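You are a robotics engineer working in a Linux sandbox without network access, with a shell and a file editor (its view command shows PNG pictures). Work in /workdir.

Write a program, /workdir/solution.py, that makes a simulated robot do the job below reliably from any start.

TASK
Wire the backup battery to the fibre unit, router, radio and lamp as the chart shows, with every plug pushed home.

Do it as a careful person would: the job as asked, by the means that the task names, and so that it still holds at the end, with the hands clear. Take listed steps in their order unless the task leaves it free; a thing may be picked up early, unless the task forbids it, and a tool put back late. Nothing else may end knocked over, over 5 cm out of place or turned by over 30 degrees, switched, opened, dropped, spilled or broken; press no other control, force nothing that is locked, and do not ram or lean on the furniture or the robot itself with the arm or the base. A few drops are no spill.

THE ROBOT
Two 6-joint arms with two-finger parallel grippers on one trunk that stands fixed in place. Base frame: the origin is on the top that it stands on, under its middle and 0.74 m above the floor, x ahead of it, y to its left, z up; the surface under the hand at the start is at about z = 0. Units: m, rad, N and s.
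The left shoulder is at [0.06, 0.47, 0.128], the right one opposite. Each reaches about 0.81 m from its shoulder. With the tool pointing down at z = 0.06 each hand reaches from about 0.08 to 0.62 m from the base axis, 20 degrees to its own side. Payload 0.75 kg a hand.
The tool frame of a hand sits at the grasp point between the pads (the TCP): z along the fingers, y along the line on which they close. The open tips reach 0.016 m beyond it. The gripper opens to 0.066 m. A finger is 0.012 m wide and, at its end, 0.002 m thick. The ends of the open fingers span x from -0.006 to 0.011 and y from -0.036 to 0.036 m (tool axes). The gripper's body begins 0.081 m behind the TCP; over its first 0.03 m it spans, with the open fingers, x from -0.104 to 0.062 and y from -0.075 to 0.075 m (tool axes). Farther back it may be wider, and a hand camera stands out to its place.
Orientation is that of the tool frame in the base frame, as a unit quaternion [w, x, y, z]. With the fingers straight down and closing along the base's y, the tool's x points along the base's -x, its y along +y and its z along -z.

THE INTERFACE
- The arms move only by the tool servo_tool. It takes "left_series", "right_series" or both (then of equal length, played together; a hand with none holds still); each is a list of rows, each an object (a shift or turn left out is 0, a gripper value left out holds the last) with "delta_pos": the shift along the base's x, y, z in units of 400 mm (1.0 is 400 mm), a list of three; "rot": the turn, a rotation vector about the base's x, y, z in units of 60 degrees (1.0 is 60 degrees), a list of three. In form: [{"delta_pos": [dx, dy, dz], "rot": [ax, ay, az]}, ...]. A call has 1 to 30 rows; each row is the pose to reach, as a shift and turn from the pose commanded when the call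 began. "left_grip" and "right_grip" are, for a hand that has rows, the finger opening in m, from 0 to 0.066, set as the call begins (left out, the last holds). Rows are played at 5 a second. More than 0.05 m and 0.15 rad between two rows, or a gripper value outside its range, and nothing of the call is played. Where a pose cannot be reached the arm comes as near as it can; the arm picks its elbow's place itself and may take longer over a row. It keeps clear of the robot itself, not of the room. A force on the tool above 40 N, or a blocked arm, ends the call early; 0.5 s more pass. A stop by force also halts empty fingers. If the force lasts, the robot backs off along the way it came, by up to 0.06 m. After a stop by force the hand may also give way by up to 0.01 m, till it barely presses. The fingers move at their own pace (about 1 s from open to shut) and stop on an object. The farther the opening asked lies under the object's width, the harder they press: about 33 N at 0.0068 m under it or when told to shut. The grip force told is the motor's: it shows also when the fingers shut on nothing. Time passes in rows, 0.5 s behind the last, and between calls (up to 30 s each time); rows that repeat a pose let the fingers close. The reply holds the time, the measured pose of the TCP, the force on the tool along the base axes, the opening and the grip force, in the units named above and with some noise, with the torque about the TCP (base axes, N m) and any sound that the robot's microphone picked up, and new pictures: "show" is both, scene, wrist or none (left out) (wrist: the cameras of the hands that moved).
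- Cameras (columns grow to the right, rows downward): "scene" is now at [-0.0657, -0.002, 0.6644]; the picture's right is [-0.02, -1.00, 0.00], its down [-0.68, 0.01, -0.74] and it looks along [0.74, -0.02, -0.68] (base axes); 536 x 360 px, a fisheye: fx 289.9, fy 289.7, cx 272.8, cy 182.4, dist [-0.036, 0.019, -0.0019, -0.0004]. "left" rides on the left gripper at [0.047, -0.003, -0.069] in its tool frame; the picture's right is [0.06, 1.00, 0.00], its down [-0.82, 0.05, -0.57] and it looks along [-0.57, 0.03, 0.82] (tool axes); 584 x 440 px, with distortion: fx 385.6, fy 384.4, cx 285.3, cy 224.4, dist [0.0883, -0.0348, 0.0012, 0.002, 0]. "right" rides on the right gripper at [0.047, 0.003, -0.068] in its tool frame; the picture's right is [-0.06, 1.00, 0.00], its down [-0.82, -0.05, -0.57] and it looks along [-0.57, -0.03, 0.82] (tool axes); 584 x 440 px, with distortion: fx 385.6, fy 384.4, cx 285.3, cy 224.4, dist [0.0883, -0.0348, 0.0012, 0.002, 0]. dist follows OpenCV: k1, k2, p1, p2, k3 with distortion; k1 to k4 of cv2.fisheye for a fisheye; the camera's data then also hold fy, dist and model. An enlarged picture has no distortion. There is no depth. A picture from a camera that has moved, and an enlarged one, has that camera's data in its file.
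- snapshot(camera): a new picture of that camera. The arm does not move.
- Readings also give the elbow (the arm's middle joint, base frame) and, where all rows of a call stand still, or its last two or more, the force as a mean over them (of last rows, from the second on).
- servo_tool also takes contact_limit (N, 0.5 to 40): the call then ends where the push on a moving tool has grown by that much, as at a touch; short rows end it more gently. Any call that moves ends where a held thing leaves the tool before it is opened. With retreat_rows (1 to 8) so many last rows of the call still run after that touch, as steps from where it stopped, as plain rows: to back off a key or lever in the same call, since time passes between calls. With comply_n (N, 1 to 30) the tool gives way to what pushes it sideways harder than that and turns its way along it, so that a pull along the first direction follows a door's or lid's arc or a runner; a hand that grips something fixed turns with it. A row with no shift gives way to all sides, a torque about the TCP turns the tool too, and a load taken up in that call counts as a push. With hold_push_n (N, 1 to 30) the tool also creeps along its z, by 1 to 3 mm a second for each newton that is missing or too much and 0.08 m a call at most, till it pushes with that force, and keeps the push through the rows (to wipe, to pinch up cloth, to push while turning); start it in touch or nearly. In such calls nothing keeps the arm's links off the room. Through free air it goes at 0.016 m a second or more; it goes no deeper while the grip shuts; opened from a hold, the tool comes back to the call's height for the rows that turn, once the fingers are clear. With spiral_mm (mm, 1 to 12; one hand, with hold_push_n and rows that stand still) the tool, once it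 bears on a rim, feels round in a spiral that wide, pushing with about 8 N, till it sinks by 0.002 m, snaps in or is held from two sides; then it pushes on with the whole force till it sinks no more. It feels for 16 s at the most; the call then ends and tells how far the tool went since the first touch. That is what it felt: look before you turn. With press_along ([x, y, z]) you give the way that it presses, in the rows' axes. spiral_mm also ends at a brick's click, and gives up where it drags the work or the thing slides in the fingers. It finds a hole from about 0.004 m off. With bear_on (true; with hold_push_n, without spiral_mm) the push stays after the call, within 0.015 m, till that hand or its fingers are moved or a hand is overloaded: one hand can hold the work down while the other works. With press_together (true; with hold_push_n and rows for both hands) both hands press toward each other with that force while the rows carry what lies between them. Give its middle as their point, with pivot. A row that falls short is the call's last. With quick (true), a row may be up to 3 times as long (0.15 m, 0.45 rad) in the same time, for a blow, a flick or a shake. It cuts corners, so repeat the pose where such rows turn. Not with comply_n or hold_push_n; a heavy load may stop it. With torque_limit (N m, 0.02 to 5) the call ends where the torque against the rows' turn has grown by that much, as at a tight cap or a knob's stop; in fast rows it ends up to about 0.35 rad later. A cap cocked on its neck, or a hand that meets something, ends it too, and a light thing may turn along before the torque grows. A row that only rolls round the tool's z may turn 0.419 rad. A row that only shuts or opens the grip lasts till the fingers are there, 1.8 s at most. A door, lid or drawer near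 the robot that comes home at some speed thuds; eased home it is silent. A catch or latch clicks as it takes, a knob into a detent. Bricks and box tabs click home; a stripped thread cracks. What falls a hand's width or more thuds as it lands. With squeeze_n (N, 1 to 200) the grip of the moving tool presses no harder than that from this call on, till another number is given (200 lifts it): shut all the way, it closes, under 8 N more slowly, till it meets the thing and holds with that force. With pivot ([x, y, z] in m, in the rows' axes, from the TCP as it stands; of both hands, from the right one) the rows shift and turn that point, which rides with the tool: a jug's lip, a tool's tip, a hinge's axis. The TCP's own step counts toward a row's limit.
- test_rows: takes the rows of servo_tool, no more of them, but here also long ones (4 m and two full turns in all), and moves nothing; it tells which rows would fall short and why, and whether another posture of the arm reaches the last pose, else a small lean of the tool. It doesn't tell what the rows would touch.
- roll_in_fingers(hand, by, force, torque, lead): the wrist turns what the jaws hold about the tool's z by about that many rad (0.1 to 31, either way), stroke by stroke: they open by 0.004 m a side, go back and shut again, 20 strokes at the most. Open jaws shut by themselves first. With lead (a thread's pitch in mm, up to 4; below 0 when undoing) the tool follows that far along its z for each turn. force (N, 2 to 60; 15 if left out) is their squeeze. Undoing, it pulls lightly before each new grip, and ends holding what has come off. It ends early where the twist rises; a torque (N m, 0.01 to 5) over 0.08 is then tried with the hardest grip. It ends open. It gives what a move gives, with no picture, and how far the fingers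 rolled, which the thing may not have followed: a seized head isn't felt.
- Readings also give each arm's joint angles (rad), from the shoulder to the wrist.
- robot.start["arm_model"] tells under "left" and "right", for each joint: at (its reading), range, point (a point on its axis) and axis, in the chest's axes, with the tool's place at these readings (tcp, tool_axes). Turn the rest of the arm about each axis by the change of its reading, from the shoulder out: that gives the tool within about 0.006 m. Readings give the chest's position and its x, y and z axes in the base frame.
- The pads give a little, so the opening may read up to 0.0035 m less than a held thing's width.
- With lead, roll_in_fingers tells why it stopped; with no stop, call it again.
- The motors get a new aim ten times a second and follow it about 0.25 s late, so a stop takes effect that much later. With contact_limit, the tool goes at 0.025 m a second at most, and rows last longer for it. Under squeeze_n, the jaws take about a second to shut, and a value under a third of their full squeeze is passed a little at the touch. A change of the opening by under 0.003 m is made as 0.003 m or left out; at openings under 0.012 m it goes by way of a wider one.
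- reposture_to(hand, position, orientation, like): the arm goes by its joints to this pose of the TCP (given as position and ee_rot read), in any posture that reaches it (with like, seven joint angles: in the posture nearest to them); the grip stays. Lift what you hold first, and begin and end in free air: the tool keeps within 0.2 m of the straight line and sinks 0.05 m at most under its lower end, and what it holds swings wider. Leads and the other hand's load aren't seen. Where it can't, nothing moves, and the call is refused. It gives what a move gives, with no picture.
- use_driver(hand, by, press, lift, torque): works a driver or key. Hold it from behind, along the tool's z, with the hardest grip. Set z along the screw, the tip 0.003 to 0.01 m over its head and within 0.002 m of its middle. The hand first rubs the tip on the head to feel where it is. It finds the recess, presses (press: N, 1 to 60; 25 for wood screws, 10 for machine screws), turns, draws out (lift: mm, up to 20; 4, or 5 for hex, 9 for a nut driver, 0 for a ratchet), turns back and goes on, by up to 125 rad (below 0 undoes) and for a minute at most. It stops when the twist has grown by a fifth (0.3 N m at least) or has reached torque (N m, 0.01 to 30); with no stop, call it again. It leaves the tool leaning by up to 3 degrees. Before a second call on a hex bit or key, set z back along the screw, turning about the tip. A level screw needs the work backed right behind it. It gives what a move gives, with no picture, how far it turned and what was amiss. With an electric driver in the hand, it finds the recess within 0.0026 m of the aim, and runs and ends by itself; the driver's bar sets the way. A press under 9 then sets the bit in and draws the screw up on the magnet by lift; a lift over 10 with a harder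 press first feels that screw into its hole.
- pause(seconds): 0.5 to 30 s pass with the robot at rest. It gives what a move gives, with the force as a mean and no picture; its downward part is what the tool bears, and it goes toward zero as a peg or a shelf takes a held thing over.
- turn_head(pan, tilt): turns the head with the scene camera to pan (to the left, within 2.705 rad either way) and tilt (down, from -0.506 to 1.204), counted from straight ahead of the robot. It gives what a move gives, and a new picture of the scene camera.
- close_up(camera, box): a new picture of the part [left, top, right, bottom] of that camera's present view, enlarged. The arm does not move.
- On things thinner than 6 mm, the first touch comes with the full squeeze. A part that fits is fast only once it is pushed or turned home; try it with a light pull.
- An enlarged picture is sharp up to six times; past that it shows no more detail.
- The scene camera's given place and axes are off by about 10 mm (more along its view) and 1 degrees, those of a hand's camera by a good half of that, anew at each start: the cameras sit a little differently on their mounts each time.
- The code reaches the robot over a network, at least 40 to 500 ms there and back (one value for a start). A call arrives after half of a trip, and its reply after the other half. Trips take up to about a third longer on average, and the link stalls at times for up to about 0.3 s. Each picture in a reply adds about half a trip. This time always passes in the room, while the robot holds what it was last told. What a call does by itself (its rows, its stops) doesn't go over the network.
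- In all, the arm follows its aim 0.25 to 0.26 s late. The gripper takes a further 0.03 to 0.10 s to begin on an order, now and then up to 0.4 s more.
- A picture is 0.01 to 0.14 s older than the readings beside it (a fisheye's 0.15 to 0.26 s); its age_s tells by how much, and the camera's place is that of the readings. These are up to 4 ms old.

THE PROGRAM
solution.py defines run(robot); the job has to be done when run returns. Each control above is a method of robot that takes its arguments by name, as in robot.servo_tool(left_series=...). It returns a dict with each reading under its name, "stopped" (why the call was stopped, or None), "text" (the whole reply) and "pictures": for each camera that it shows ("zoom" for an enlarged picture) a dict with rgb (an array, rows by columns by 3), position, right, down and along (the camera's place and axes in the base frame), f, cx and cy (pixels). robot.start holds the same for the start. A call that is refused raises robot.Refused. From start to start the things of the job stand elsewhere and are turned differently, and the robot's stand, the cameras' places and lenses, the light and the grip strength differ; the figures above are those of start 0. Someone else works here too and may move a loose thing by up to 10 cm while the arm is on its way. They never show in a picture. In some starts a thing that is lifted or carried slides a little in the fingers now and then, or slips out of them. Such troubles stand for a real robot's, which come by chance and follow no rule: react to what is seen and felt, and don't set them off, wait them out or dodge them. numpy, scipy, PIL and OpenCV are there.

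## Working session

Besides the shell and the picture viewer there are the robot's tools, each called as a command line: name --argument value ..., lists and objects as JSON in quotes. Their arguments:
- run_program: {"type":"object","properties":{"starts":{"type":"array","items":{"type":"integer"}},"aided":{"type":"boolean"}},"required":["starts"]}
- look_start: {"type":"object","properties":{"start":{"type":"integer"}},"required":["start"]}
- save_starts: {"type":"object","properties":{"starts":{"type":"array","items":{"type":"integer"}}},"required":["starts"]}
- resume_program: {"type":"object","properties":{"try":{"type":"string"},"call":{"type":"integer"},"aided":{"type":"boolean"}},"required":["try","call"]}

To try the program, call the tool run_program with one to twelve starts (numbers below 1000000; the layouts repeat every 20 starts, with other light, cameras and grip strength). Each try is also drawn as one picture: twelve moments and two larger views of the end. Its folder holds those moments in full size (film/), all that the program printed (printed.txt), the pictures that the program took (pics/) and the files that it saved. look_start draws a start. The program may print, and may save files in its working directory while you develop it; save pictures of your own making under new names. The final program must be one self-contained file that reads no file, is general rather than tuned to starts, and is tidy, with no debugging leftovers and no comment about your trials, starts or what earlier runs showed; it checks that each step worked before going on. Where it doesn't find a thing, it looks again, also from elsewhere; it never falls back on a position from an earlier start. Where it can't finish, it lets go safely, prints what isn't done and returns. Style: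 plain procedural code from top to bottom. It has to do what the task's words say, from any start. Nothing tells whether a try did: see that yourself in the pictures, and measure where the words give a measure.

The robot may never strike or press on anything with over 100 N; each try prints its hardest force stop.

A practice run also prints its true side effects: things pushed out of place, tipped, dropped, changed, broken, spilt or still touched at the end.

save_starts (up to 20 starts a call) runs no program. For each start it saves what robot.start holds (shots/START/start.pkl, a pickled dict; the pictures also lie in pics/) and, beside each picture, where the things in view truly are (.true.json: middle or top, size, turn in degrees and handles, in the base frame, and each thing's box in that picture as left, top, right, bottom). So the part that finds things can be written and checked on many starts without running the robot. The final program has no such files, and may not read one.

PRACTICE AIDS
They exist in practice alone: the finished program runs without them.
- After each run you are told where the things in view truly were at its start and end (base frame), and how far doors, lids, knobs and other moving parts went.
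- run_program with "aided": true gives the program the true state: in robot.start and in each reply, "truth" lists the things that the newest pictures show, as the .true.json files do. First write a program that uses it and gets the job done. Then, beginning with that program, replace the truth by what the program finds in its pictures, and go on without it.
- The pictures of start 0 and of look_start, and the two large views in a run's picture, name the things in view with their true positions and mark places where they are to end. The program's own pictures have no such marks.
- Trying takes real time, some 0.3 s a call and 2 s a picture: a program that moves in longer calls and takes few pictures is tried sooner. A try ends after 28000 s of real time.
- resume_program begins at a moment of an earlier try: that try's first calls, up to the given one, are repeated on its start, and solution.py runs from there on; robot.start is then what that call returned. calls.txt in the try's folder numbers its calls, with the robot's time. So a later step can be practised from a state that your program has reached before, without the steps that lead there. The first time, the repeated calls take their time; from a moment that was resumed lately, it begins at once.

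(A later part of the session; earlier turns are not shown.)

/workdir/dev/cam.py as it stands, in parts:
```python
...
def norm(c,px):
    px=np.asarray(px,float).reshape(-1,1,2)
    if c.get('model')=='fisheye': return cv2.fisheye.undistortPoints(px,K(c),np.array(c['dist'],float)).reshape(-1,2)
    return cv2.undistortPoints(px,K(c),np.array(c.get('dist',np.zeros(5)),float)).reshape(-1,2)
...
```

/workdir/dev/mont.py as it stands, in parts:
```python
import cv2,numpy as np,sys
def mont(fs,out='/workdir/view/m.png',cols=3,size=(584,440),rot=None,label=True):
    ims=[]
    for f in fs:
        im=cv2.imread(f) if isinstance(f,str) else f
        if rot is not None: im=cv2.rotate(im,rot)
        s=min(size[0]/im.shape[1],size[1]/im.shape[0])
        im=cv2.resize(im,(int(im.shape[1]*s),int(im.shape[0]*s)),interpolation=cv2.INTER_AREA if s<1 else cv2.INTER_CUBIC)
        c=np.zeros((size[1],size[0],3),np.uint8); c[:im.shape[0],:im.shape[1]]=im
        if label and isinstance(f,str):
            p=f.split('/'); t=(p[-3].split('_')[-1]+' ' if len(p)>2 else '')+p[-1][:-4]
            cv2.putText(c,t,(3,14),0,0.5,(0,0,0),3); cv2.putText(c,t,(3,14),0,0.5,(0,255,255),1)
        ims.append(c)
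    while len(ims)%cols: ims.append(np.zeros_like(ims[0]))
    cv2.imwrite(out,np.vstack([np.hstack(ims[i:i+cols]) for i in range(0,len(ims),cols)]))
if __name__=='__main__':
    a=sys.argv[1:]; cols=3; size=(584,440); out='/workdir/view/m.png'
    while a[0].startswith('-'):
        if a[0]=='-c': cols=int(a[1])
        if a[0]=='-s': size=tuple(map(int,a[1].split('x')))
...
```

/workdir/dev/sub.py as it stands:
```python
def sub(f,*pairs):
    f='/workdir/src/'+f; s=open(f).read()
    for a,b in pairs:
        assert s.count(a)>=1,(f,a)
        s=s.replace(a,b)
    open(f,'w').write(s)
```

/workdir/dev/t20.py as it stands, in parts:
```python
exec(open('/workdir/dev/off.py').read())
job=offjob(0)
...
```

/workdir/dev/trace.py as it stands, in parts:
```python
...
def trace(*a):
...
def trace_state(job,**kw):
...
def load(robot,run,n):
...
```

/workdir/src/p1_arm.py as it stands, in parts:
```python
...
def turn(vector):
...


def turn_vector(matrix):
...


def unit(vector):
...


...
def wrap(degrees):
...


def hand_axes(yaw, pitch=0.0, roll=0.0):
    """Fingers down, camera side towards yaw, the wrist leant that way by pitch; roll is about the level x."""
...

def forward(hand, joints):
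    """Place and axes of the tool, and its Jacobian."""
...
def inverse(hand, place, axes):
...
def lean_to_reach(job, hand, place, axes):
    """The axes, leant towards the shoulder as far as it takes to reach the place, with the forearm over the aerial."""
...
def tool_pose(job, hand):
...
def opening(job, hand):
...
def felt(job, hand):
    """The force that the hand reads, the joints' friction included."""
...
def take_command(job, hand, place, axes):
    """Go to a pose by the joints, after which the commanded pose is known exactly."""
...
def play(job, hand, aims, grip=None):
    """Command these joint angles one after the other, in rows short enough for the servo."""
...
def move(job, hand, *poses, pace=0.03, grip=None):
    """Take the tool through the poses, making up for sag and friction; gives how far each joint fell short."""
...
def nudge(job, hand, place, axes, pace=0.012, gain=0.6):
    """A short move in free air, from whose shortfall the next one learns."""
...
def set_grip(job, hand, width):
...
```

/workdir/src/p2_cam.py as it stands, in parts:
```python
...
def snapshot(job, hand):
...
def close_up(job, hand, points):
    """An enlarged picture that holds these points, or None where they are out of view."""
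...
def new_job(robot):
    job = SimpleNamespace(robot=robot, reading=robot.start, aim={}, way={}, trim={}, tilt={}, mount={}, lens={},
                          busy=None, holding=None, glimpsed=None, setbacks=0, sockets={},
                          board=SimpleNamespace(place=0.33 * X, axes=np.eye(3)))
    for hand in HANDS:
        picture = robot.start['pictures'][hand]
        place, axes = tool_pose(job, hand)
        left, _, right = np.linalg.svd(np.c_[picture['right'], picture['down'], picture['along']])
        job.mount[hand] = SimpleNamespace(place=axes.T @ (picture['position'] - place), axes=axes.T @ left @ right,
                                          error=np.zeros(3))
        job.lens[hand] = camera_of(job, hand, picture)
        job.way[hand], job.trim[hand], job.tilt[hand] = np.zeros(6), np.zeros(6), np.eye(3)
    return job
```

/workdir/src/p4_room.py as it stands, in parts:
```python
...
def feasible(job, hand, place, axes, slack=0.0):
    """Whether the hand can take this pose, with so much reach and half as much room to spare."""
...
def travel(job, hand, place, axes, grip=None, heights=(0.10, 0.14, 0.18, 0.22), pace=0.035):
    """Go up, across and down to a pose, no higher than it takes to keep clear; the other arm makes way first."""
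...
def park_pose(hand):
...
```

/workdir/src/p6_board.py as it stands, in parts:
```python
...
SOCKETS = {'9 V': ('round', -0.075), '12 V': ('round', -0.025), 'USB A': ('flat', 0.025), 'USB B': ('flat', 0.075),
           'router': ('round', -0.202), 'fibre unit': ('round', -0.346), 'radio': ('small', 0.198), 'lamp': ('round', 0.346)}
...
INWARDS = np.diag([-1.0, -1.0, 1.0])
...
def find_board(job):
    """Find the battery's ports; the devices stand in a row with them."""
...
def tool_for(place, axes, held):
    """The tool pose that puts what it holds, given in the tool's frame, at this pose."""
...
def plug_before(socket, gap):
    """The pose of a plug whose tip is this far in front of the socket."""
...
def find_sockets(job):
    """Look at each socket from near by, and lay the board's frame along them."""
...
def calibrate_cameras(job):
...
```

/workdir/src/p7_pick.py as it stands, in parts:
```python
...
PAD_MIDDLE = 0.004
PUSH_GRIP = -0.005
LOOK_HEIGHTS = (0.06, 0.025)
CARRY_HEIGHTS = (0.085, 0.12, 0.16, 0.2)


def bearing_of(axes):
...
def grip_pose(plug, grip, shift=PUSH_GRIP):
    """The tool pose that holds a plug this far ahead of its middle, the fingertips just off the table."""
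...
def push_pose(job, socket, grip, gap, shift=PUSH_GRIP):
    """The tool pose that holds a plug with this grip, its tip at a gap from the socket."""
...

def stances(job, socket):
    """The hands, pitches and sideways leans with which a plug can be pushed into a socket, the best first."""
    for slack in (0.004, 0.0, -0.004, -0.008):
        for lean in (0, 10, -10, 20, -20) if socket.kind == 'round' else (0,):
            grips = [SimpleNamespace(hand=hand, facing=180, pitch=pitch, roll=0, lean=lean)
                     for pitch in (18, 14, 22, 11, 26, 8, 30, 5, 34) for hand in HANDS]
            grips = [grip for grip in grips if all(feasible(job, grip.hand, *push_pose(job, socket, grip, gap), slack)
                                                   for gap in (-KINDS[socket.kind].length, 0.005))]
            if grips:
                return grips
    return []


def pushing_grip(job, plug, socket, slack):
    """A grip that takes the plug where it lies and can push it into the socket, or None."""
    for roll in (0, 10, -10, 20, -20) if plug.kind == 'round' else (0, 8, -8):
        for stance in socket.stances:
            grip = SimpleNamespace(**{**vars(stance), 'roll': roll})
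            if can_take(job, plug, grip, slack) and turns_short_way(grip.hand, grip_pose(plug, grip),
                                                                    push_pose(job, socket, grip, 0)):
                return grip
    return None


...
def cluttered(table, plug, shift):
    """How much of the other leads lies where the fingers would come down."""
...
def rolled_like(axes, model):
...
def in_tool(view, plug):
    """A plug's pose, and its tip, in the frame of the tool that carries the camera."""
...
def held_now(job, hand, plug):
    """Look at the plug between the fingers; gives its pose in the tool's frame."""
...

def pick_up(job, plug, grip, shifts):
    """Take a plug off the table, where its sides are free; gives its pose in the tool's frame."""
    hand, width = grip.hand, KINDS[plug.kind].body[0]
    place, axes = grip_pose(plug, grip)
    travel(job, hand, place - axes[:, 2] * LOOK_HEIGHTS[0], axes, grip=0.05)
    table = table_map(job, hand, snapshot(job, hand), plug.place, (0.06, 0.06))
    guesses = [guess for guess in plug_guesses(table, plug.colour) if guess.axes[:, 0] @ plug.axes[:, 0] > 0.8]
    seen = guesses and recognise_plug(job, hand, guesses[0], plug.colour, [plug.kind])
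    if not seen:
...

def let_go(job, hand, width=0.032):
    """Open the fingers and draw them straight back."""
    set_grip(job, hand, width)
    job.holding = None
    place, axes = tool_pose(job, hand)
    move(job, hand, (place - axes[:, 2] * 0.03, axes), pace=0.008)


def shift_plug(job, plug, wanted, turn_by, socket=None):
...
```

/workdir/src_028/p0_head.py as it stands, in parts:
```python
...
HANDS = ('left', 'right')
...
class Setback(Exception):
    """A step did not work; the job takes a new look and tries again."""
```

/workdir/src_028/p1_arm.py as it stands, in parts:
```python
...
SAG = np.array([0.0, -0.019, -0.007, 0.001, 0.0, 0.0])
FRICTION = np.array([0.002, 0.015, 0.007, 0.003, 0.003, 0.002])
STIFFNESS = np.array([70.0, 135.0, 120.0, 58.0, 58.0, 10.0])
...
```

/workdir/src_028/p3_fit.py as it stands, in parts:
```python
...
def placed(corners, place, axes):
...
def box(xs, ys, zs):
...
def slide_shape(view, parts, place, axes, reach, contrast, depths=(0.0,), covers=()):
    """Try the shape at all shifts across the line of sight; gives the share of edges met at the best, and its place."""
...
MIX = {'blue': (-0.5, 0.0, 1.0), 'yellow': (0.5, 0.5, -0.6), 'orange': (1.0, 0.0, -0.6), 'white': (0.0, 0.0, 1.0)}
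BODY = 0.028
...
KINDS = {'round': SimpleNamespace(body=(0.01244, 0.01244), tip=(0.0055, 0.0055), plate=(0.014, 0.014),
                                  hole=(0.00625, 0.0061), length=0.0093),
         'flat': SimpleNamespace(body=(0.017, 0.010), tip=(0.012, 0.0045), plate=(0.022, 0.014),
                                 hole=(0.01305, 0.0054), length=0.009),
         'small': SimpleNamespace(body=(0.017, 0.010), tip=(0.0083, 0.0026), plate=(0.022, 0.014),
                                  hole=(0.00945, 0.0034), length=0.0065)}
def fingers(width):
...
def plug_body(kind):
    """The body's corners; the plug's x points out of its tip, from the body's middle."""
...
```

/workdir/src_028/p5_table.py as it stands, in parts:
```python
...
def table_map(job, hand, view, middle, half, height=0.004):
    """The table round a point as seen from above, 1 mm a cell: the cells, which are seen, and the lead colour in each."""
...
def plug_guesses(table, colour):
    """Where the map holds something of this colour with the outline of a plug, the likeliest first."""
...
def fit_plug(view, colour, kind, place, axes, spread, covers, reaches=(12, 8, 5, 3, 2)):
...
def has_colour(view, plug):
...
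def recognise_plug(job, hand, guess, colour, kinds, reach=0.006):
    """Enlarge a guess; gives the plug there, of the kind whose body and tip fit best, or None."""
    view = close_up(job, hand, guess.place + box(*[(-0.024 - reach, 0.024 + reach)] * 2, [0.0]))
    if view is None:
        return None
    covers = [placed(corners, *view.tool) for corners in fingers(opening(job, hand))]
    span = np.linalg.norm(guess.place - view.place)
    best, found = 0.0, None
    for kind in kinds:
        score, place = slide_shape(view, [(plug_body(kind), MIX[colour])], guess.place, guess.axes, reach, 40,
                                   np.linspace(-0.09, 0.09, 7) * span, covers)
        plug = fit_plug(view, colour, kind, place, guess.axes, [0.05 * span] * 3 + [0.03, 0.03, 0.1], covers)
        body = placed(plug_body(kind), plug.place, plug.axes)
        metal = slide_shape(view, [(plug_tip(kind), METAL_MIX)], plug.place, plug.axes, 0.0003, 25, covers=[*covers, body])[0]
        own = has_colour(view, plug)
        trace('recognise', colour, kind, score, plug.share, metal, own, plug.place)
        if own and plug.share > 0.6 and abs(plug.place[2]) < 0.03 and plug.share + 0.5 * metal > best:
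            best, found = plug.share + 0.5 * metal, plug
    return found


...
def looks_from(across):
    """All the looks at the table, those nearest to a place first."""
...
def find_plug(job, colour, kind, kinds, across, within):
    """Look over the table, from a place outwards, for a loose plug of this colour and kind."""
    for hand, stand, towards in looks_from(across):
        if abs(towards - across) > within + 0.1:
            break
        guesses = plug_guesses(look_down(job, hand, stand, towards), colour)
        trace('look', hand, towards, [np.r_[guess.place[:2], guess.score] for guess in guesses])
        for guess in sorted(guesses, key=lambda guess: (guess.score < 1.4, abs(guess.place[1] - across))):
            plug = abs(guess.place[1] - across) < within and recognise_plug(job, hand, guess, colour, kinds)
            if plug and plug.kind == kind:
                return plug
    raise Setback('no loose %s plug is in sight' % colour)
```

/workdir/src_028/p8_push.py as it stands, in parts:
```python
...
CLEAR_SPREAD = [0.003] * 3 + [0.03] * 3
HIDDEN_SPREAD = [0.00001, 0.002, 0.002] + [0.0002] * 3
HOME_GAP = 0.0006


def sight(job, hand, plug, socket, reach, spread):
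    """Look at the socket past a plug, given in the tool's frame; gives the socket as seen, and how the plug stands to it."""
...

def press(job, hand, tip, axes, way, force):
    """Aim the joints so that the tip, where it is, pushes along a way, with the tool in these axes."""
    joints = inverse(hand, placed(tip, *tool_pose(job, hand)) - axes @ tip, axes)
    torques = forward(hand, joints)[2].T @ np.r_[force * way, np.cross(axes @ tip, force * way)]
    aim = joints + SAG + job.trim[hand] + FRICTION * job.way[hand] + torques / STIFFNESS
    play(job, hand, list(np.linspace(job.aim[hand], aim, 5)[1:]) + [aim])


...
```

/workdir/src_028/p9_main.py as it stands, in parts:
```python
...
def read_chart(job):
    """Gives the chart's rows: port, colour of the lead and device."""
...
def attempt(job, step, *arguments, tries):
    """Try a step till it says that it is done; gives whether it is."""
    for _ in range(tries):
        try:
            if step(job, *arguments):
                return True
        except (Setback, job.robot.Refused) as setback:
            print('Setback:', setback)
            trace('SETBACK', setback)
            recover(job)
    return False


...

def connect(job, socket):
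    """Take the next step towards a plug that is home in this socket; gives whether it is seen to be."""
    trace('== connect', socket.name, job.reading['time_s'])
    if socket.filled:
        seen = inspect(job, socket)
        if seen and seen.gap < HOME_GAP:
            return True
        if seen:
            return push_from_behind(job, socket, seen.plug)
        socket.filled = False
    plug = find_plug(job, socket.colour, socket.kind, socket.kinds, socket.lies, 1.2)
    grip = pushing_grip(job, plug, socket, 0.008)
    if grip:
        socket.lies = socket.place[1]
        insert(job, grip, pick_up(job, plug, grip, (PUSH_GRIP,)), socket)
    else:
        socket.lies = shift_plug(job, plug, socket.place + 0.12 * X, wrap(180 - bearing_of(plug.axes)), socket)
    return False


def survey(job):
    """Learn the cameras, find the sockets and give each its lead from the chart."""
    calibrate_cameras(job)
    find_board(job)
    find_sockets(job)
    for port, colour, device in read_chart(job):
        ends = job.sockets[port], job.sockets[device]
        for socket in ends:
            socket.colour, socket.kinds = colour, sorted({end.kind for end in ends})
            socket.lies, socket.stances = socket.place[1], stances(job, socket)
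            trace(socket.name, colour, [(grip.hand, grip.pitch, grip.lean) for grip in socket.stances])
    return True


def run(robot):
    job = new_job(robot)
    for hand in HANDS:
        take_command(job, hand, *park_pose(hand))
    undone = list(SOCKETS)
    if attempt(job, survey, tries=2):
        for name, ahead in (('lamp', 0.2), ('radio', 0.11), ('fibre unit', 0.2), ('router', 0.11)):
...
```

```bash
cd /workdir; python3 - <<'E'
import sys; sys.path.insert(0,'/workdir/dev')
from sub import sub
s=open('src/p7_pick.py').read()
a=s.index('def stances('); b=s.index('def pushing_grip(')
s=s[:a]+'''def joint_ways(jacobian, way):
    """Which way each joint turns when the tool moves along a way."""
    return np.sign(np.linalg.solve(jacobian, np.r_[way, 0, 0, 0]))


def stances(job, socket, shift, leans, hands=HANDS):
    """The hands, pitches and sideways leans for a push into a socket; first those where least friction shows as force."""
    grips = [SimpleNamespace(hand=hand, facing=180, pitch=pitch, roll=0, lean=lean)
             for hand in hands for pitch in (5, 8, 11, 14, 18, 22, 26, 30, 34) for lean in leans]
    for slack in (0.004, 0.0, -0.004, -0.008):
        found = [grip for grip in grips if all(feasible(job, grip.hand, *push_pose(job, socket, grip, gap, shift), slack)
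                                               for gap in (-KINDS[socket.kind].length, 0.005))]
        if found:
            break
    for grip in found:
        jacobian = forward(grip.hand, inverse(grip.hand, *push_pose(job, socket, grip, 0.0, shift)))[2]
        friction = np.linalg.solve(jacobian.T, FRICTION * STIFFNESS * joint_ways(jacobian, -X))[:3]
        grip.cost = np.linalg.norm(friction - 15 * X) + 0.35 * abs(grip.pitch - 18) + 0.25 * abs(grip.lean)
    return sorted(found, key=lambda grip: grip.cost)[:10]


'''+s[b:]
a=s.index('def pick_up('); b=s.index('def let_go(')
s=s[:a]+'''def pick_up(job, plug, grip, shifts, firmly=False):
    """Take a plug off the table, where its sides are free; gives its pose in the tool's frame."""
    hand, width = grip.hand, KINDS[plug.kind].body[0]
    place, axes = grip_pose(plug, grip)
    travel(job, hand, place - axes[:, 2] * LOOK_HEIGHTS[0], axes, grip=0.05)
    table = table_map(job, hand, snapshot(job, hand), plug.place, (0.06, 0.06))
    guesses = [guess for guess in plug_guesses(table, plug.colour) if guess.axes[:, 0] @ plug.axes[:, 0] > 0.8]
    looks = (recognise_plug(job, hand, guess, plug.colour, [plug.kind], reach) for guess, reach
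             in [(guess, 0.006) for guess in guesses[:1]] + [(plug, 0.012)])
    seen = next(filter(None, looks), None)
    if not seen:
        raise Setback('the %s plug is no longer where it was' % plug.colour)
    shift = min(np.roll(shifts, job.setbacks), key=lambda shift: cluttered(table, seen, shift) // 6)
    crowded = cluttered(table, seen, shift) >= 12
    trace('pick', plug.colour, plug.kind, vars(grip), seen.place, bearing_of(seen.axes), shift, cluttered(table, seen, shift))
    if (crowded and firmly) or not feasible(job, hand, *grip_pose(seen, grip, shift), -0.004):
        job.glimpsed = seen
        raise Setback('the %s plug cannot be taken this way' % plug.colour)
    place, axes = grip_pose(seen, grip, shift)
    nudge(job, hand, place - axes[:, 2] * LOOK_HEIGHTS[1], axes)
    seen = recognise_plug(job, hand, seen, plug.colour, [plug.kind]) or seen
    place, axes = grip_pose(seen, grip, shift)
    set_grip(job, hand, width + 0.011)
    nudge(job, hand, place - axes[:, 2] * 0.013, axes)
    move(job, hand, (place + Z * (0.002 if crowded else 0.0), axes), pace=0.004)
    trace(' down', (tool_pose(job, hand)[0] - place) @ axes * 1000, place[2])
    job.holding = 'loose'
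    set_grip(job, hand, 0.0)
    if abs(opening(job, hand) - width + 0.001) > 0.003:
        raise Setback('the fingers missed the %s plug' % plug.colour)
    lifted = place + Z * 0.035 + X * max(0.0, job.board.place[0] + 0.06 - place[0]), axes
    move(job, hand, (place + Z * 0.015, axes), lifted, pace=0.008)
    seen.place, seen.axes = (seen.place - place) @ axes * [1, 0, 1], hand_axes(grip.facing, grip.pitch).T
    return held_now(job, hand, seen)


'''+s[b:]
s=s.replace("PUSH_GRIP = -0.005\n","PUSH_GRIP = -0.005\nCOLLAR_GRIP = -BODY / 2 - 0.008\nLEANS = (0, 10, -10, 20, -20)\n")
s=s.replace("for roll in (0, 10, -10, 20, -20) if","for roll in LEANS if")
open('src/p7_pick.py','w').write(s)
sub('p5_table.py',("plug.share > 0.6 and abs","plug.share > (0.6 if len(kinds) > 1 else 0.5) and abs"),
('''    for hand, stand, towards in looks_from(across):
''','''    glimpsed, job.glimpsed = job.glimpsed, None
    if glimpsed and (glimpsed.colour, glimpsed.kind) == (colour, kind):
        return glimpsed
    for hand, stand, towards in looks_from(across):
'''))
s=open('src/p8_push.py').read()
a=s.index('def press(')
s=s[:a]+'''def pose_before(job, hand, held, socket, gap):
    """The tool pose that puts the held plug's tip at a gap from the socket, leant about the tip if the arm needs it."""
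    place, axes = tool_for(*plug_before(socket, gap), held)
    tip = placed(held.tip, place, axes)
    for _ in range(2):
        axes = lean_to_reach(job, hand, tip - axes @ held.tip, axes)
    return tip - axes @ held.tip, axes


def press(job, hand, held, socket, depth, push, aside=(0.0, 0.0)):
    """Aim the joints so that the tip, at this depth on the socket's axis, bears inwards and aside with these forces."""
    place, axes = tool_for(*plug_before(socket, -depth), held)
    joints = inverse(hand, place, axes)
    jacobian, force = forward(hand, joints)[2], socket.axes @ np.r_[push, aside]
    job.way[hand] = joint_ways(jacobian, socket.axes @ (np.r_[0, aside] if np.any(aside) else X))
    torques = jacobian.T @ np.r_[force, np.cross(axes @ held.tip, force)]
    aim = joints + SAG + job.trim[hand] + FRICTION * job.way[hand] + torques / STIFFNESS
    play(job, hand, list(np.linspace(job.aim[hand], aim, 5)[1:]) + [aim])


def check_hold(job, hand, held, socket):
    """Look at the held plug again, and make sure that it can be pushed home as it is held."""
    held, length = held_now(job, hand, held), KINDS[held.kind].length
    place, axes = tool_for(*plug_before(socket, -length), held)
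    deep_enough = held.place[2] < (0.018 if held.kind == 'round' else 0.0195)
    if not deep_enough or held.tip[0] > -length - 0.006 or not feasible(job, hand, place, axes, -0.01):
        raise Setback('the %s plug sits badly in the fingers' % held.colour)
    return held


def approach(job, hand, held, socket, deeper):
    """Bring the tip up to the hole in short steps, looking after each; gives the plug as held and the socket as seen."""
    behind, _, above = (job.mount[hand].place - held.tip) @ held.axes
    clear = np.clip(-0.014 * behind / above, 0.018, 0.045)
    travel(job, hand, *pose_before(job, hand, held, socket, clear + 0.012), heights=CARRY_HEIGHTS, pace=0.02)
    held, seen = held_now(job, hand, held), socket
    for gap, reach in ((clear + 0.006, 0.012), (clear, 0.005)):
        nudge(job, hand, *pose_before(job, hand, held, seen, gap), pace=0.002, gain=0.8)
        seen = sight(job, hand, held, seen, reach, CLEAR_SPREAD)
    socket.place, socket.axes = seen.place, seen.axes
    held = check_hold(job, hand, held, seen)
    seen.place = seen.place + seen.axes @ seen.ray * deeper / seen.ray[0]
    for gap, gain in ((0.7 * clear, 0.6), (0.011, 0.5), (0.007, 0.35), (0.003, 0.3)):
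        nudge(job, hand, *pose_before(job, hand, held, seen, gap), pace=0.001 if gap < 0.012 else 0.002, gain=gain)
        seen = sight(job, hand, held, seen, 0.004, HIDDEN_SPREAD)
    move(job, hand, pose_before(job, hand, held, seen, -0.0025), pace=0.001)
    return held, seen


def drive_in(job, hand, held, seen):
    """Work the tip off the rim, then push harder and harder; gives the plug as held and the socket as seen at the end."""
    first, length = held, KINDS[held.kind].length
    push, slide, was_home = 5.0, 0.01, False
    while True:
        held = held_now(job, hand, held)
        seen = sight(job, hand, held, seen, 0.003, HIDDEN_SPREAD)
        seen.inside = min(seen.miss[0], length - seen.gap) > 0.28 * length
        centred = abs(seen.miss[1]) < 0.0005 and abs(seen.miss[2]) < 0.0007
        slid = (first.place - held.place) @ held.axes[:, 0]
        trace('drive', push, slide, seen.inside, 'slid', slid * 1000, 'felt', felt(job, hand))
        trace_state(job, held=held, seen=seen)
        if (was_home and seen.gap < HOME_GAP) or slid > 0.003 or felt(job, hand) > MOST_FELT or push >= 23:
            return held, seen
        if not seen.inside and (push >= 11 or slide > 5 or np.linalg.norm(seen.miss[1:]) > 0.0028):
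            return held, seen
        was_home = seen.inside and seen.gap < HOME_GAP
        if seen.inside or centred:
            push += 3
            press(job, hand, held, seen, (length - seen.gap if seen.inside else seen.miss[0]) + 0.001, push)
        else:
            press(job, hand, held, seen, seen.miss[0] + 0.0005, 5.0, -slide * unit(seen.miss[1:]))
            slide += 1.5


def insert(job, grip, held, socket):
    """Put the held plug into its socket, push it as far as the grip allows, and let go."""
    hand, deeper = grip.hand, 0.0
    held.axes = held.axes @ turn(X * np.radians(grip.lean))
    socket.axes, socket.hand = job.tilt[hand] @ job.board.axes @ INWARDS, hand
    for _ in range(4):
        held, seen = approach(job, hand, held, socket, deeper)
        job.holding, socket.filled = 'plugged', True
        held, seen = drive_in(job, hand, held, seen)
        if seen.inside:
            press(job, hand, held, seen, KINDS[held.kind].length - seen.gap, 1.0)
            return let_go(job, hand)
        # The tip stood on the plate, which shows how far off the plate truly is.
        deeper += np.clip(seen.miss[0] - 0.0008, -0.001, 0.001)
        job.holding, socket.filled = 'loose', False
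        move(job, hand, pose_before(job, hand, held, seen, 0.015), pace=0.003)
    raise Setback('the %s plug does not find the hole of the %s' % (held.colour, socket.name))


def inspect(job, socket):
    """Look at a socket with the empty hand; gives it as seen, with the plug that sits in it, or None if none does."""
    hand, kind, colour = socket.hand, socket.kind, socket.colour
    grip = stances(job, socket, COLLAR_GRIP, LEANS, [hand])[0]
    place, axes = push_pose(job, socket, grip, -KINDS[kind].length, COLLAR_GRIP)
    travel(job, hand, place - axes[:, 2] * 0.025, axes, grip=0.036, heights=CARRY_HEIGHTS)
    home, axes = plug_before(socket, 0.002 - KINDS[kind].length)
    view = close_up(job, hand, placed(box(*[(-0.026, 0.026)] * 2, [0.0]), home, axes))
    covers = [placed(corners, *view.tool) for corners in fingers(opening(job, hand))]
    plug = SimpleNamespace(share=0.0)
    for cocked in (0 * Y, -0.15 * Y, 0.15 * Z, -0.15 * Z, 0.15 * Y):
        _, place = slide_shape(view, [(plug_body(kind), MIX[colour])], home, axes @ turn(cocked), 0.011, 40,
                               np.linspace(-0.008, 0.008, 5), covers)
        fit = fit_plug(view, colour, kind, place, axes @ turn(cocked), [0.004] * 3 + [0.03, 0.07, 0.07], covers)
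        plug = max(plug, fit, key=lambda candidate: candidate.share)
        if plug.share > 0.85:
            break
    plug.axes = rolled_like(plug.axes, axes)
    tip = (placed([BODY / 2 + KINDS[kind].length, 0, 0], plug.place, plug.axes) - socket.place) @ axes
    trace('inspect', socket.name, vars(grip), plug.share, tip * 1000, np.degrees(turn_vector(axes.T @ plug.axes)))
    if plug.share < 0.5 or np.abs(tip[1:]).max() > 0.01 or not has_colour(view, plug):
        return None
    seen = sight(job, hand, in_tool(view, plug), socket, 0.007, HIDDEN_SPREAD)
    if abs(seen.miss[1]) > 0.002 or abs(seen.miss[2]) > 0.004:
        return None
    seen.place = seen.place + seen.axes @ seen.ray * seen.miss[2] / seen.ray[2]
    seen.plug, seen.grip = plug, grip
    return seen


def push_from_behind(job, seen):
    """Shut the fingers on the collar of a plug that is not yet home, and push on the back of its body."""
    hand = seen.hand
    place, axes = grip_pose(seen.plug, SimpleNamespace(**{**vars(seen.grip), 'roll': seen.grip.lean}), COLLAR_GRIP)
    set_grip(job, hand, 0.026)
    for height, gain in ((0.015, 0.8), (0.006, 0.5), (-0.002, 0.3)):
        nudge(job, hand, place - axes[:, 2] * height, axes, pace=0.003, gain=gain)
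    held = in_tool(SimpleNamespace(tool=tool_pose(job, hand)), seen.plug)
    job.holding = 'plugged'
    set_grip(job, hand, 0.0)
    trace('behind', opening(job, hand), (tool_pose(job, hand)[0] - place) @ axes * 1000)
    trace_state(job, held=held, seen=seen)
    if not 0.004 < opening(job, hand) < 0.0085:
        raise Setback('the fingers missed the collar of the %s plug' % held.colour)
    for push in (8, 12, 15, 18, 21, 24, 27, 1):
        if push == 1 or felt(job, hand) < MOST_FELT:
            depth = (placed(held.tip, *tool_pose(job, hand)) - seen.place) @ seen.axes[:, 0]
            trace(' behind', push, (placed(held.tip, *tool_pose(job, hand)) - seen.place) @ seen.axes * 1000, job.reading[hand + '_contact_force'])
            press(job, hand, held, seen, depth + 0.001, push)
    let_go(job, hand, 0.026)


'''
s=s.replace("HOME_GAP = 0.0006\n","HOME_GAP = 0.0007\n# The robot stops at a reading of 40 N.\nMOST_FELT = 34\n")
open('src/p8_push.py','w').write(s)
s=open('src/p9_main.py').read()
a=s.index('def connect(')
s=s[:a]+'''def connect(job, socket):
    """Take the next step towards a plug that is home in this socket; gives whether it is seen to be."""
    trace('== connect', socket.name, job.reading['time_s'])
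    trace_state(job)
    if socket.filled:
        seen = inspect(job, socket)
        # A plug that two hard pushes have moved no farther stands at its stop.
        if seen and seen.gap < HOME_GAP * (1 + min(socket.pushes, 2) / 2):
            return True
        job.changes += 1
        if seen:
            push_from_behind(job, seen)
            socket.pushes += 1
            return False
        socket.filled, socket.pushes = False, 0
    job.changes += 1
    plug = find_plug(job, socket.colour, socket.kind, socket.kinds, socket.lies, 1.2)
    # Where the last try went wrong from the place where the plug lay, it is first laid elsewhere.
    grip = None if socket.tried else pushing_grip(job, plug, socket, 0.008)
    socket.tried, socket.lies = bool(grip), plug.place[1]
    if grip:
        held = pick_up(job, plug, grip, [PUSH_GRIP], firmly=True)
        socket.lies = socket.place[1]
        insert(job, grip, held, socket)
    else:
        socket.lies = shift_plug(job, plug, socket.place + 0.12 * X, wrap(180 - bearing_of(plug.axes)), socket)
    return False


def survey(job):
    """Learn the cameras, find the sockets and give each its lead from the chart."""
    calibrate_cameras(job)
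    find_board(job)
    find_sockets(job)
    for port, colour, device in read_chart(job):
        ends = job.sockets[port], job.sockets[device]
        for socket in ends:
            socket.colour, socket.kinds = colour, sorted({end.kind for end in ends})
            socket.lies, socket.tried, socket.pushes = socket.place[1], False, 0
            socket.stances = stances(job, socket, PUSH_GRIP, LEANS if socket.kind == 'round' else [0])
            trace(socket.name, colour, [(grip.hand, grip.pitch, grip.lean) for grip in socket.stances])
    return True


def run(robot):
    job = new_job(robot)
    for hand in HANDS:
        take_command(job, hand, *park_pose(hand))
    undone = list(SOCKETS)
    if attempt(job, survey, tries=2):
        trace_state(job)
        for name, ahead in (('lamp', 0.2), ('radio', 0.11), ('fibre unit', 0.2), ('router', 0.11)):
            attempt(job, draw_aside, job.sockets[name], ahead, tries=3)
        order = [job.sockets[name] for name in ('USB B', 'USB A', '9 V', '12 V', 'router', 'fibre unit', 'radio', 'lamp')]
        # Handling one lead can loosen another, so the last round is one in which nothing had to be touched.
        for _ in range(4):
            job.changes = 0
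            undone = [socket.name for socket in order if not attempt(job, connect, socket, tries=7)]
            if not job.changes:
                break
    for hand in HANDS:
        attempt(job, park, hand, tries=1)
    print('Not done: the plugs of ' + ', '.join(undone) if undone else 'All eight plugs are home.')
'''
s=s.replace("""            trace('SETBACK', setback)
""","""            trace('SETBACK', setback)
            job.setbacks += 1
""")
open('src/p9_main.py','w').write(s)
sub('p2_cam.py',('setbacks=0, sockets={},','setbacks=0, changes=0, sockets={},'))
E
cat > dev/e13.py <<'E'
def run(robot):
    job,k=load(robot,'028',225); hand='left'; job.reading=job.robot.pause(seconds=0.5); held,seen=k.held,k.seen
    job.tilt={'left':turn(np.radians([0.3,-3.9,0.2])),'right':turn(np.radians([-3,-2,0.2]))}; job.setbacks=0; job.glimpsed=None
    socket=job.sockets['USB B']; socket.place,socket.axes,socket.hand,socket.filled,socket.colour=seen.place,seen.axes,hand,True,'orange'
    press(job,hand,held,seen,0.009-seen.gap,1.0); let_go(job,hand)
    for _ in range(2):
        seen=inspect(job,socket)
        if not seen or seen.gap<HOME_GAP: break
        push_from_behind(job,seen)
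E
dev/b.sh trace.py e13.py; grep -n " close_up\| servo" runs/028_start0/calls.txt | tail -14
```

```text
218:218 362.6 s close_up
219:219 362.8 s close_up
220:220 364.6 s servo_tool
221:221 364.7 s close_up
222:222 364.9 s close_up
223:223 366.7 s servo_tool
224:224 366.8 s close_up
225:225 367.0 s close_up
226:226 368.8 s servo_tool
227:227 369.0 s close_up
228:228 369.2 s close_up
229:229 370.9 s servo_tool
230:230 371.1 s close_up
231:231 371.3 s close_up
```

resume_program --try "028_start0" --call 225

```text
start 0: the program crashed; ended at 392 s after 16 calls; force stops 1, the hardest at 40 N; side effects: bk orange lead a is still touched; bk orange lead is still touched; picture: runs/029_start0/film.png
truly, at the start (base frame, m): yellow lead middle [0.447, -0.094, 0.003]; yellow round plug middle [0.478, 0.149, 0.006], turned 7.0 degrees; yellow round plug middle [0.386, -0.333, 0.006], turned 170.0 degrees; blue lead middle [0.4, -0.004, 0.004]; blue round plug middle [0.407, 0.242, 0.006], turned 3.0 degrees; blue round plug middle [0.424, -0.248, 0.006], turned -162.0 degrees; white lead middle [0.516, -0.017, 0.003]; white flat plug middle [0.485, -0.26, 0.005], turned 173.0 degrees; white small flat plug middle [0.548, 0.226, 0.005], turned -7.0 degrees; orange lead middle [0.457, 0.096, 0.003]; orange flat plug middle [0.377, -0.128, 0.005], turned 148.0 degrees
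truly, at the end (base frame, m): yellow lead middle [0.479, -0.287, 0.004]; yellow round plug middle [0.464, -0.051, 0.006], turned -13.0 degrees; yellow round plug middle [0.52, -0.525, 0.006], turned -180.0 degrees; blue lead middle [0.454, -0.289, 0.003]; blue round plug middle [0.44, -0.044, 0.007], turned 8.0 degrees; blue round plug middle [0.43, -0.528, 0.006], turned 162.0 degrees; white lead middle [0.449, 0.146, 0.009]; white flat plug middle [0.471, -0.096, 0.007], turned -156.0 degrees; white small flat plug middle [0.432, 0.39, 0.005], turned 13.0 degrees; orange lead middle [0.462, 0.218, 0.012]; orange flat plug middle [0.333, 0.058, 0.044], turned 98.0 degrees
Traceback (most recent call last):
  File "solution.py", line 1379, in run
    push_from_behind(job,seen)
    ~~~~~~~~~~~~~~~~^^^^^^^^^^
  File "solution.py", line 1177, in push_from_behind
    press(job, hand, held, seen, depth + 0.001, push)
    ~~~~~^^^^^^^^^^^^^^^^^^^^^^^^^^^^^^^^^^^^^^^^^^^^
  File "solution.py", line 1053, in press
    play(job, hand, list(np.linspace(job.aim[hand], aim, 5)[1:]) + [aim])
    ~~~~^^^^^^^^^^^^^^^^^^^^^^^^^^^^^^^^^^^^^^^^^^^^^^^^^^^^^^^^^^^^^^^^^
  File "solution.py", line 174, in play
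    raise Setback('the %s arm stopped: %s' % (hand, job.reading['stopped']))
<run_path>.Setback: the left arm stopped: stopped in row 4 (left hand): the force on the tool passed its limit at 40 N (the readings are from after the stop); the commanded pose is now the measured one
```

```bash
cd /workdir; cat runs/029_start0/trace.txt; cat runs/029_start0/servo.txt | awk '{printf "%d stop %d d=",$1,$3; for(i=4;i<=9;i++) printf "%.0f ",($i-$(i+6))*1000; printf " F %.1f %.1f %.1f M %.2f %.2f %.2f\n",$16,$17,$18,$19,$20,$21}'; python3 dev/pv.py 029 -c 2 -s 584x440 0:999
```

```text
231 376 inspect USB B {'hand': 'left', 'facing': 180, 'pitch': 18, 'roll': 0, 'lean': -10, 'cost': np.float64(29.040977032053632)} 0.9744 [2.835 -0.7647 -1.109] [0.031 2.06 1.748]
232 376  sight 0.7663 miss [2.835 -0.075 0.8719] gap 4.44 [0.040 2.061 1.744] at [314.3 48.56 37.36] [-0.4707 -4.448 0.5199] F [-4.3 4.4 1.1]
237 385 behind 0.006 [-1.358 0.7776 3.131]
237 385  behind 8 [4.753 0.9186 0.3375] [1.2 -0.8 3.2]
238 387  behind 12 [5.134 -2.147 5.787] [10.1 0.1 0.2]
239 388  behind 15 [5.147 -1.911 5.967] [12.7 0.4 -0.7]
240 390  behind 18 [5.153 -1.888 5.995] [26.7 -10.8 2.4]
227 stop 0 d=11 -28 -13 7 9 -10  F 4.5 -4.0 -5.3 M 0.12 -0.01 0.06
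228 stop 0 d=-4 -27 -10 3 1 -5  F 2.1 -4.0 -2.1 M 0.19 0.04 -0.04
229 stop 0 d=-3 -37 -14 5 4 7  F 2.1 -2.7 -5.5 M -0.14 -0.18 0.02
230 stop 0 d=1 -9 -2 7 -3 1  F -4.3 4.4 1.1 M -0.12 -0.18 0.10
233 stop 0 d=1 -9 -5 7 2 1  F 2.0 -1.7 2.5 M 0.17 0.09 -0.10
234 stop 0 d=3 -37 1 -1 -6 4  F 10.2 -10.8 -0.6 M 0.07 0.22 -0.07
235 stop 0 d=4 -7 -1 3 -2 1  F 0.2 -0.1 3.0 M 0.24 0.10 -0.08
236 stop 0 d=1 -5 -5 11 2 -5  F 0.6 -1.0 3.2 M 0.22 0.09 -0.09
237 stop 0 d=2 -6 -6 0 2 6  F 1.2 -0.8 3.2 M 0.19 0.13 -0.10
238 stop 0 d=55 -11 -2 26 20 -5  F 10.1 0.1 0.2 M 0.01 -0.26 0.05
239 stop 0 d=80 -10 8 33 28 -4  F 12.7 0.4 -0.7 M -0.19 -0.51 0.17
240 stop 0 d=98 -8 14 40 35 -5  F 26.7 -10.8 2.4 M 0.11 -0.24 0.05
241 stop 1 d=119 -4 14 45 34 -19  F -2.4 2.5 -0.9 M 0.09 0.22 0.05
```

View /workdir/view/m.png

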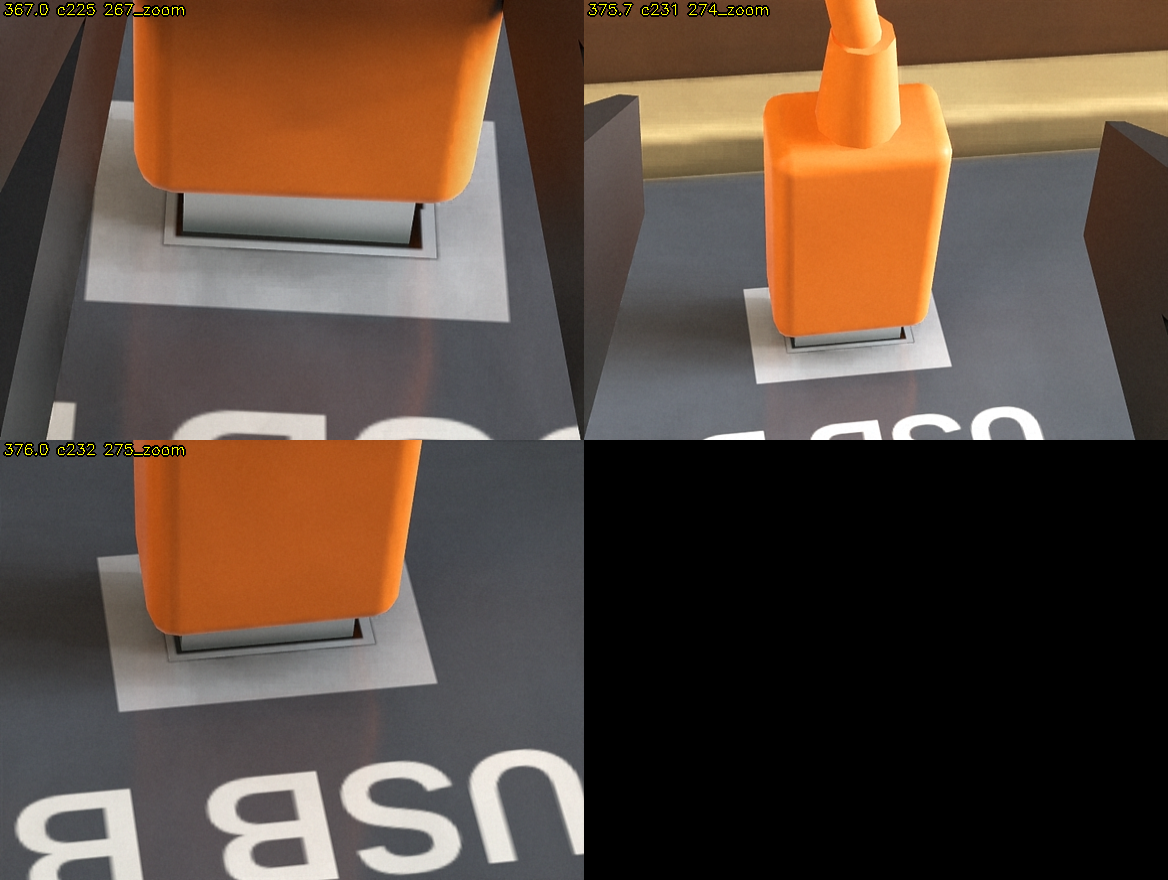

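View /workdir/runs/029_start0/film.png

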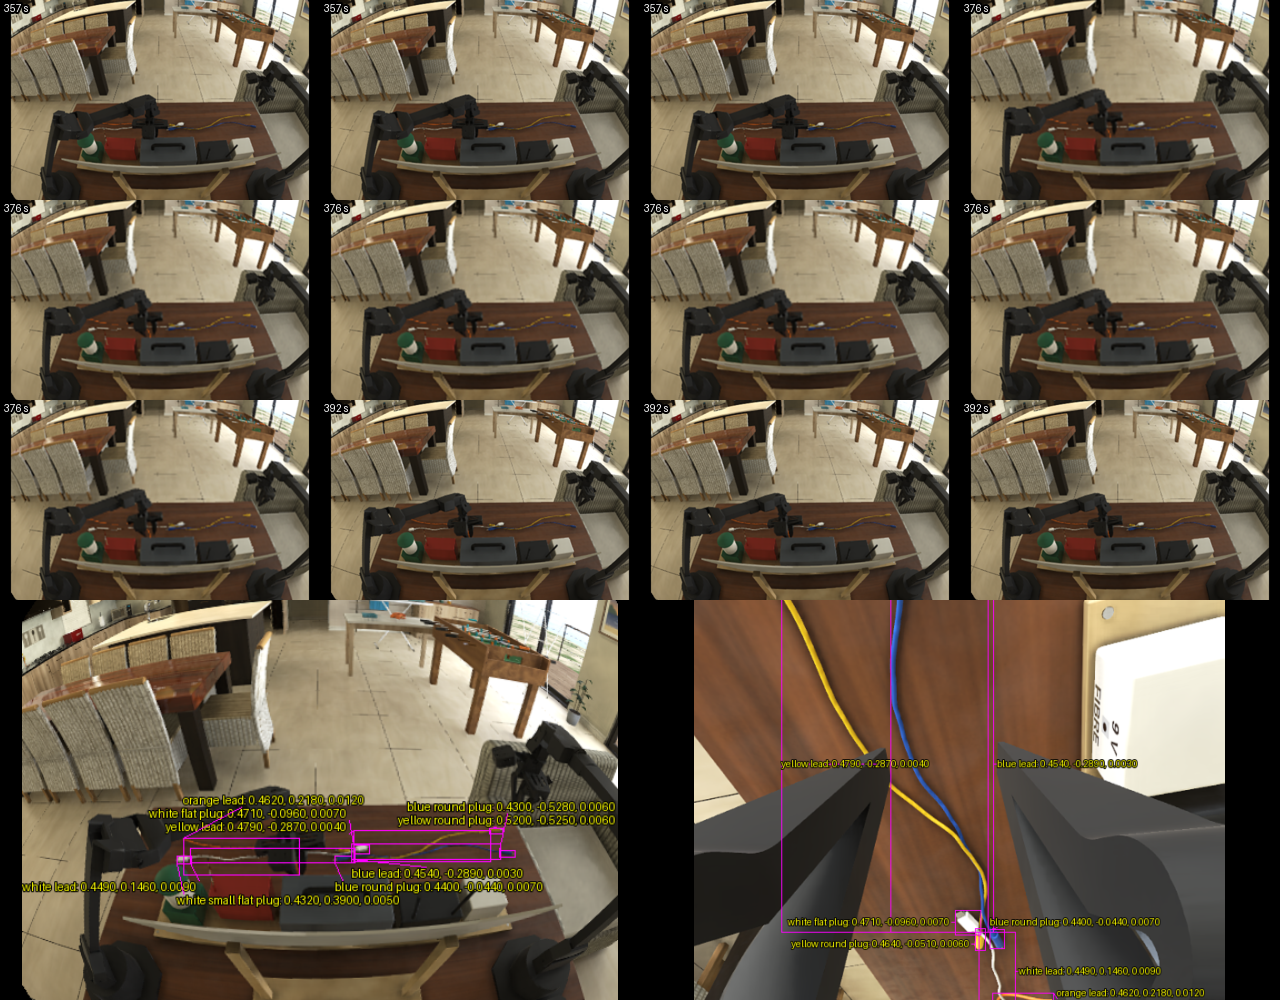

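```bash
cd /workdir; cat > /tmp/x.py <<'E'
exec(open('/workdir/dev/off.py').read())
d,k=pickle.load(open('runs/029_start0/job_237.pkl','rb')); job=SimpleNamespace(**d); held,seen=k['held'],k['seen']
S=np.loadtxt('runs/029_start0/servo.txt'); hand='left'
print('held',held.place*1000,held.tip*1000,np.degrees(turn_vector(held.axes@np.diag([-1,1,-1.]))))
print('seen',seen.place*1000,np.degrees(turn_vector(seen.axes@INWARDS)))
place,axes=tool_for(*plug_before(seen,-0.0057),held); qt=inverse(hand,place,axes); J=forward(hand,qt)[2]
print('qt',qt); print('dq/dx',np.linalg.solve(J,np.r_[seen.axes[:,0],0,0,0])); 
print('per N',J.T@np.r_[seen.axes[:,0],np.cross(axes@held.tip,seen.axes[:,0])]/STIFFNESS*1000)
for r in S[4:]:
    p,a,_=forward(hand,r[9:15])
    print(int(r[0]),'q-qt',(r[9:15]-qt)*1000,'aim-qt-SAG',(r[3:9]-qt-SAG)*1000,'way',r[21:27],'trim',r[27:33]*1000,'\n     tcp',(p-place)@seen.axes*1000,'rot',np.degrees(turn_vector(a@axes.T))@seen.axes)
E
python3 /tmp/x.py
```

```text
held [-16.309   0.102  16.679] [-38.213   0.089  23.695] [ 9.134 17.724 -1.394]
seen [315.33   48.785  38.318] [-0.471 -4.448  0.52 ]
qt [ 0.852  0.641  1.233  0.294  1.309 -2.395]
dq/dx [ 1.473 -2.266  4.335  0.24  -2.388  0.772]
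per N [ 6.033  0.71   1.76   2.268  2.542 -0.011]
233 q-qt [-14.13  -18.768 -43.663   3.77   72.52    0.022] aim-qt-SAG [-13.38   -8.738 -41.673   9.66   74.15    0.832] way [-1.  1.  1.  1. -1. -1.] trim [ 2.34 -8.58  6.77  2.6  -5.61  1.8 ] 
     tcp [-5.613 -3.789 22.507] rot [ 0.073 -0.666 -0.288]
234 q-qt [ -3.85  -48.448  12.647 -20.1     1.31   32.022] aim-qt-SAG [ -1.13  -66.348  20.357 -22.01   -5.17   35.692] way [ 1. -1.  1. -1. -1.  1.] trim [ 2.34 -8.58  6.77  2.6  -5.61  1.8 ] 
     tcp [-5.388 -4.012 19.619] rot [0.261 1.833 1.652]
235 q-qt [ -2.02  -34.778  23.487 -23.13  -24.66   32.022] aim-qt-SAG [  2.19  -22.758  29.697 -21.39  -27.05   33.512] way [ 1.  1.  1. -1. -1.  1.] trim [ 1.05 -4.04  1.92  1.39 -3.9   1.7 ] 
     tcp [-5.379 -3.196  9.278] rot [0.084 2.066 1.866]
236 q-qt [  6.11  -27.528  38.477 -21.84  -46.93   32.022] aim-qt-SAG [  6.88  -13.598  40.027 -11.98  -45.39   26.582] way [ 1.  1.  1.  1. -1. -1.] trim [ 1.63 -3.51  0.57  3.07 -1.64  0.59] 
     tcp [-1.253 -1.193  1.56 ] rot [0.04  2.061 1.744]
237 q-qt [  4.55  -26.658  38.757 -11.32  -47.5    21.022] aim-qt-SAG [  6.88  -13.598  40.027 -11.98  -45.39   26.582] way [ 1.  1.  1.  1. -1. -1.] trim [ 0.77 -2.78 -1.24  4.21  0.21 -0.62] 
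     tcp [-0.544 -0.302  1.604] rot [0.53  1.703 1.469]
238 q-qt [ -3.77  -20.318  15.507   0.82   -3.04    6.022] aim-qt-SAG [ 51.12  -12.218  20.067  25.36   17.42    1.342] way [ 1. -1.  1.  1. -1.  1.] trim [ 0.77 -2.78 -1.24  4.21  0.21 -0.62] 
     tcp [-0.502 -2.666  5.945] rot [0.228 0.215 0.627]
239 q-qt [ -4.2   -19.428  13.947   2.61   -1.64    6.022] aim-qt-SAG [ 75.81  -10.248  28.767  34.53   26.67    1.592] way [ 1. -1.  1.  1. -1.  1.] trim [ 0.77 -2.78 -1.24  4.21  0.21 -0.62] 
     tcp [-0.506 -2.466  6.042] rot [0.264 0.111 0.664]
240 q-qt [ -4.26  -18.918  13.087   2.68   -0.59    7.022] aim-qt-SAG [93.93  -8.148 34.097 41.33  34.26   1.572] way [ 1. -1.  1.  1. -1.  1.] trim [ 0.77 -2.78 -1.24  4.21  0.21 -0.62] 
     tcp [-0.507 -2.466  6.04 ] rot [0.225 0.07  0.704]
241 q-qt [ -6.71  -21.488  18.577   3.88    7.58   21.022] aim-qt-SAG [112.04   -6.028  39.407  48.14   41.87    1.542] way [ 1. -1.  1.  1. -1.  1.] trim [ 0.77 -2.78 -1.24  4.21  0.21 -0.62] 
     tcp [ 0.669 -5.179  6.055] rot [-0.42  -0.533  1.461]
```

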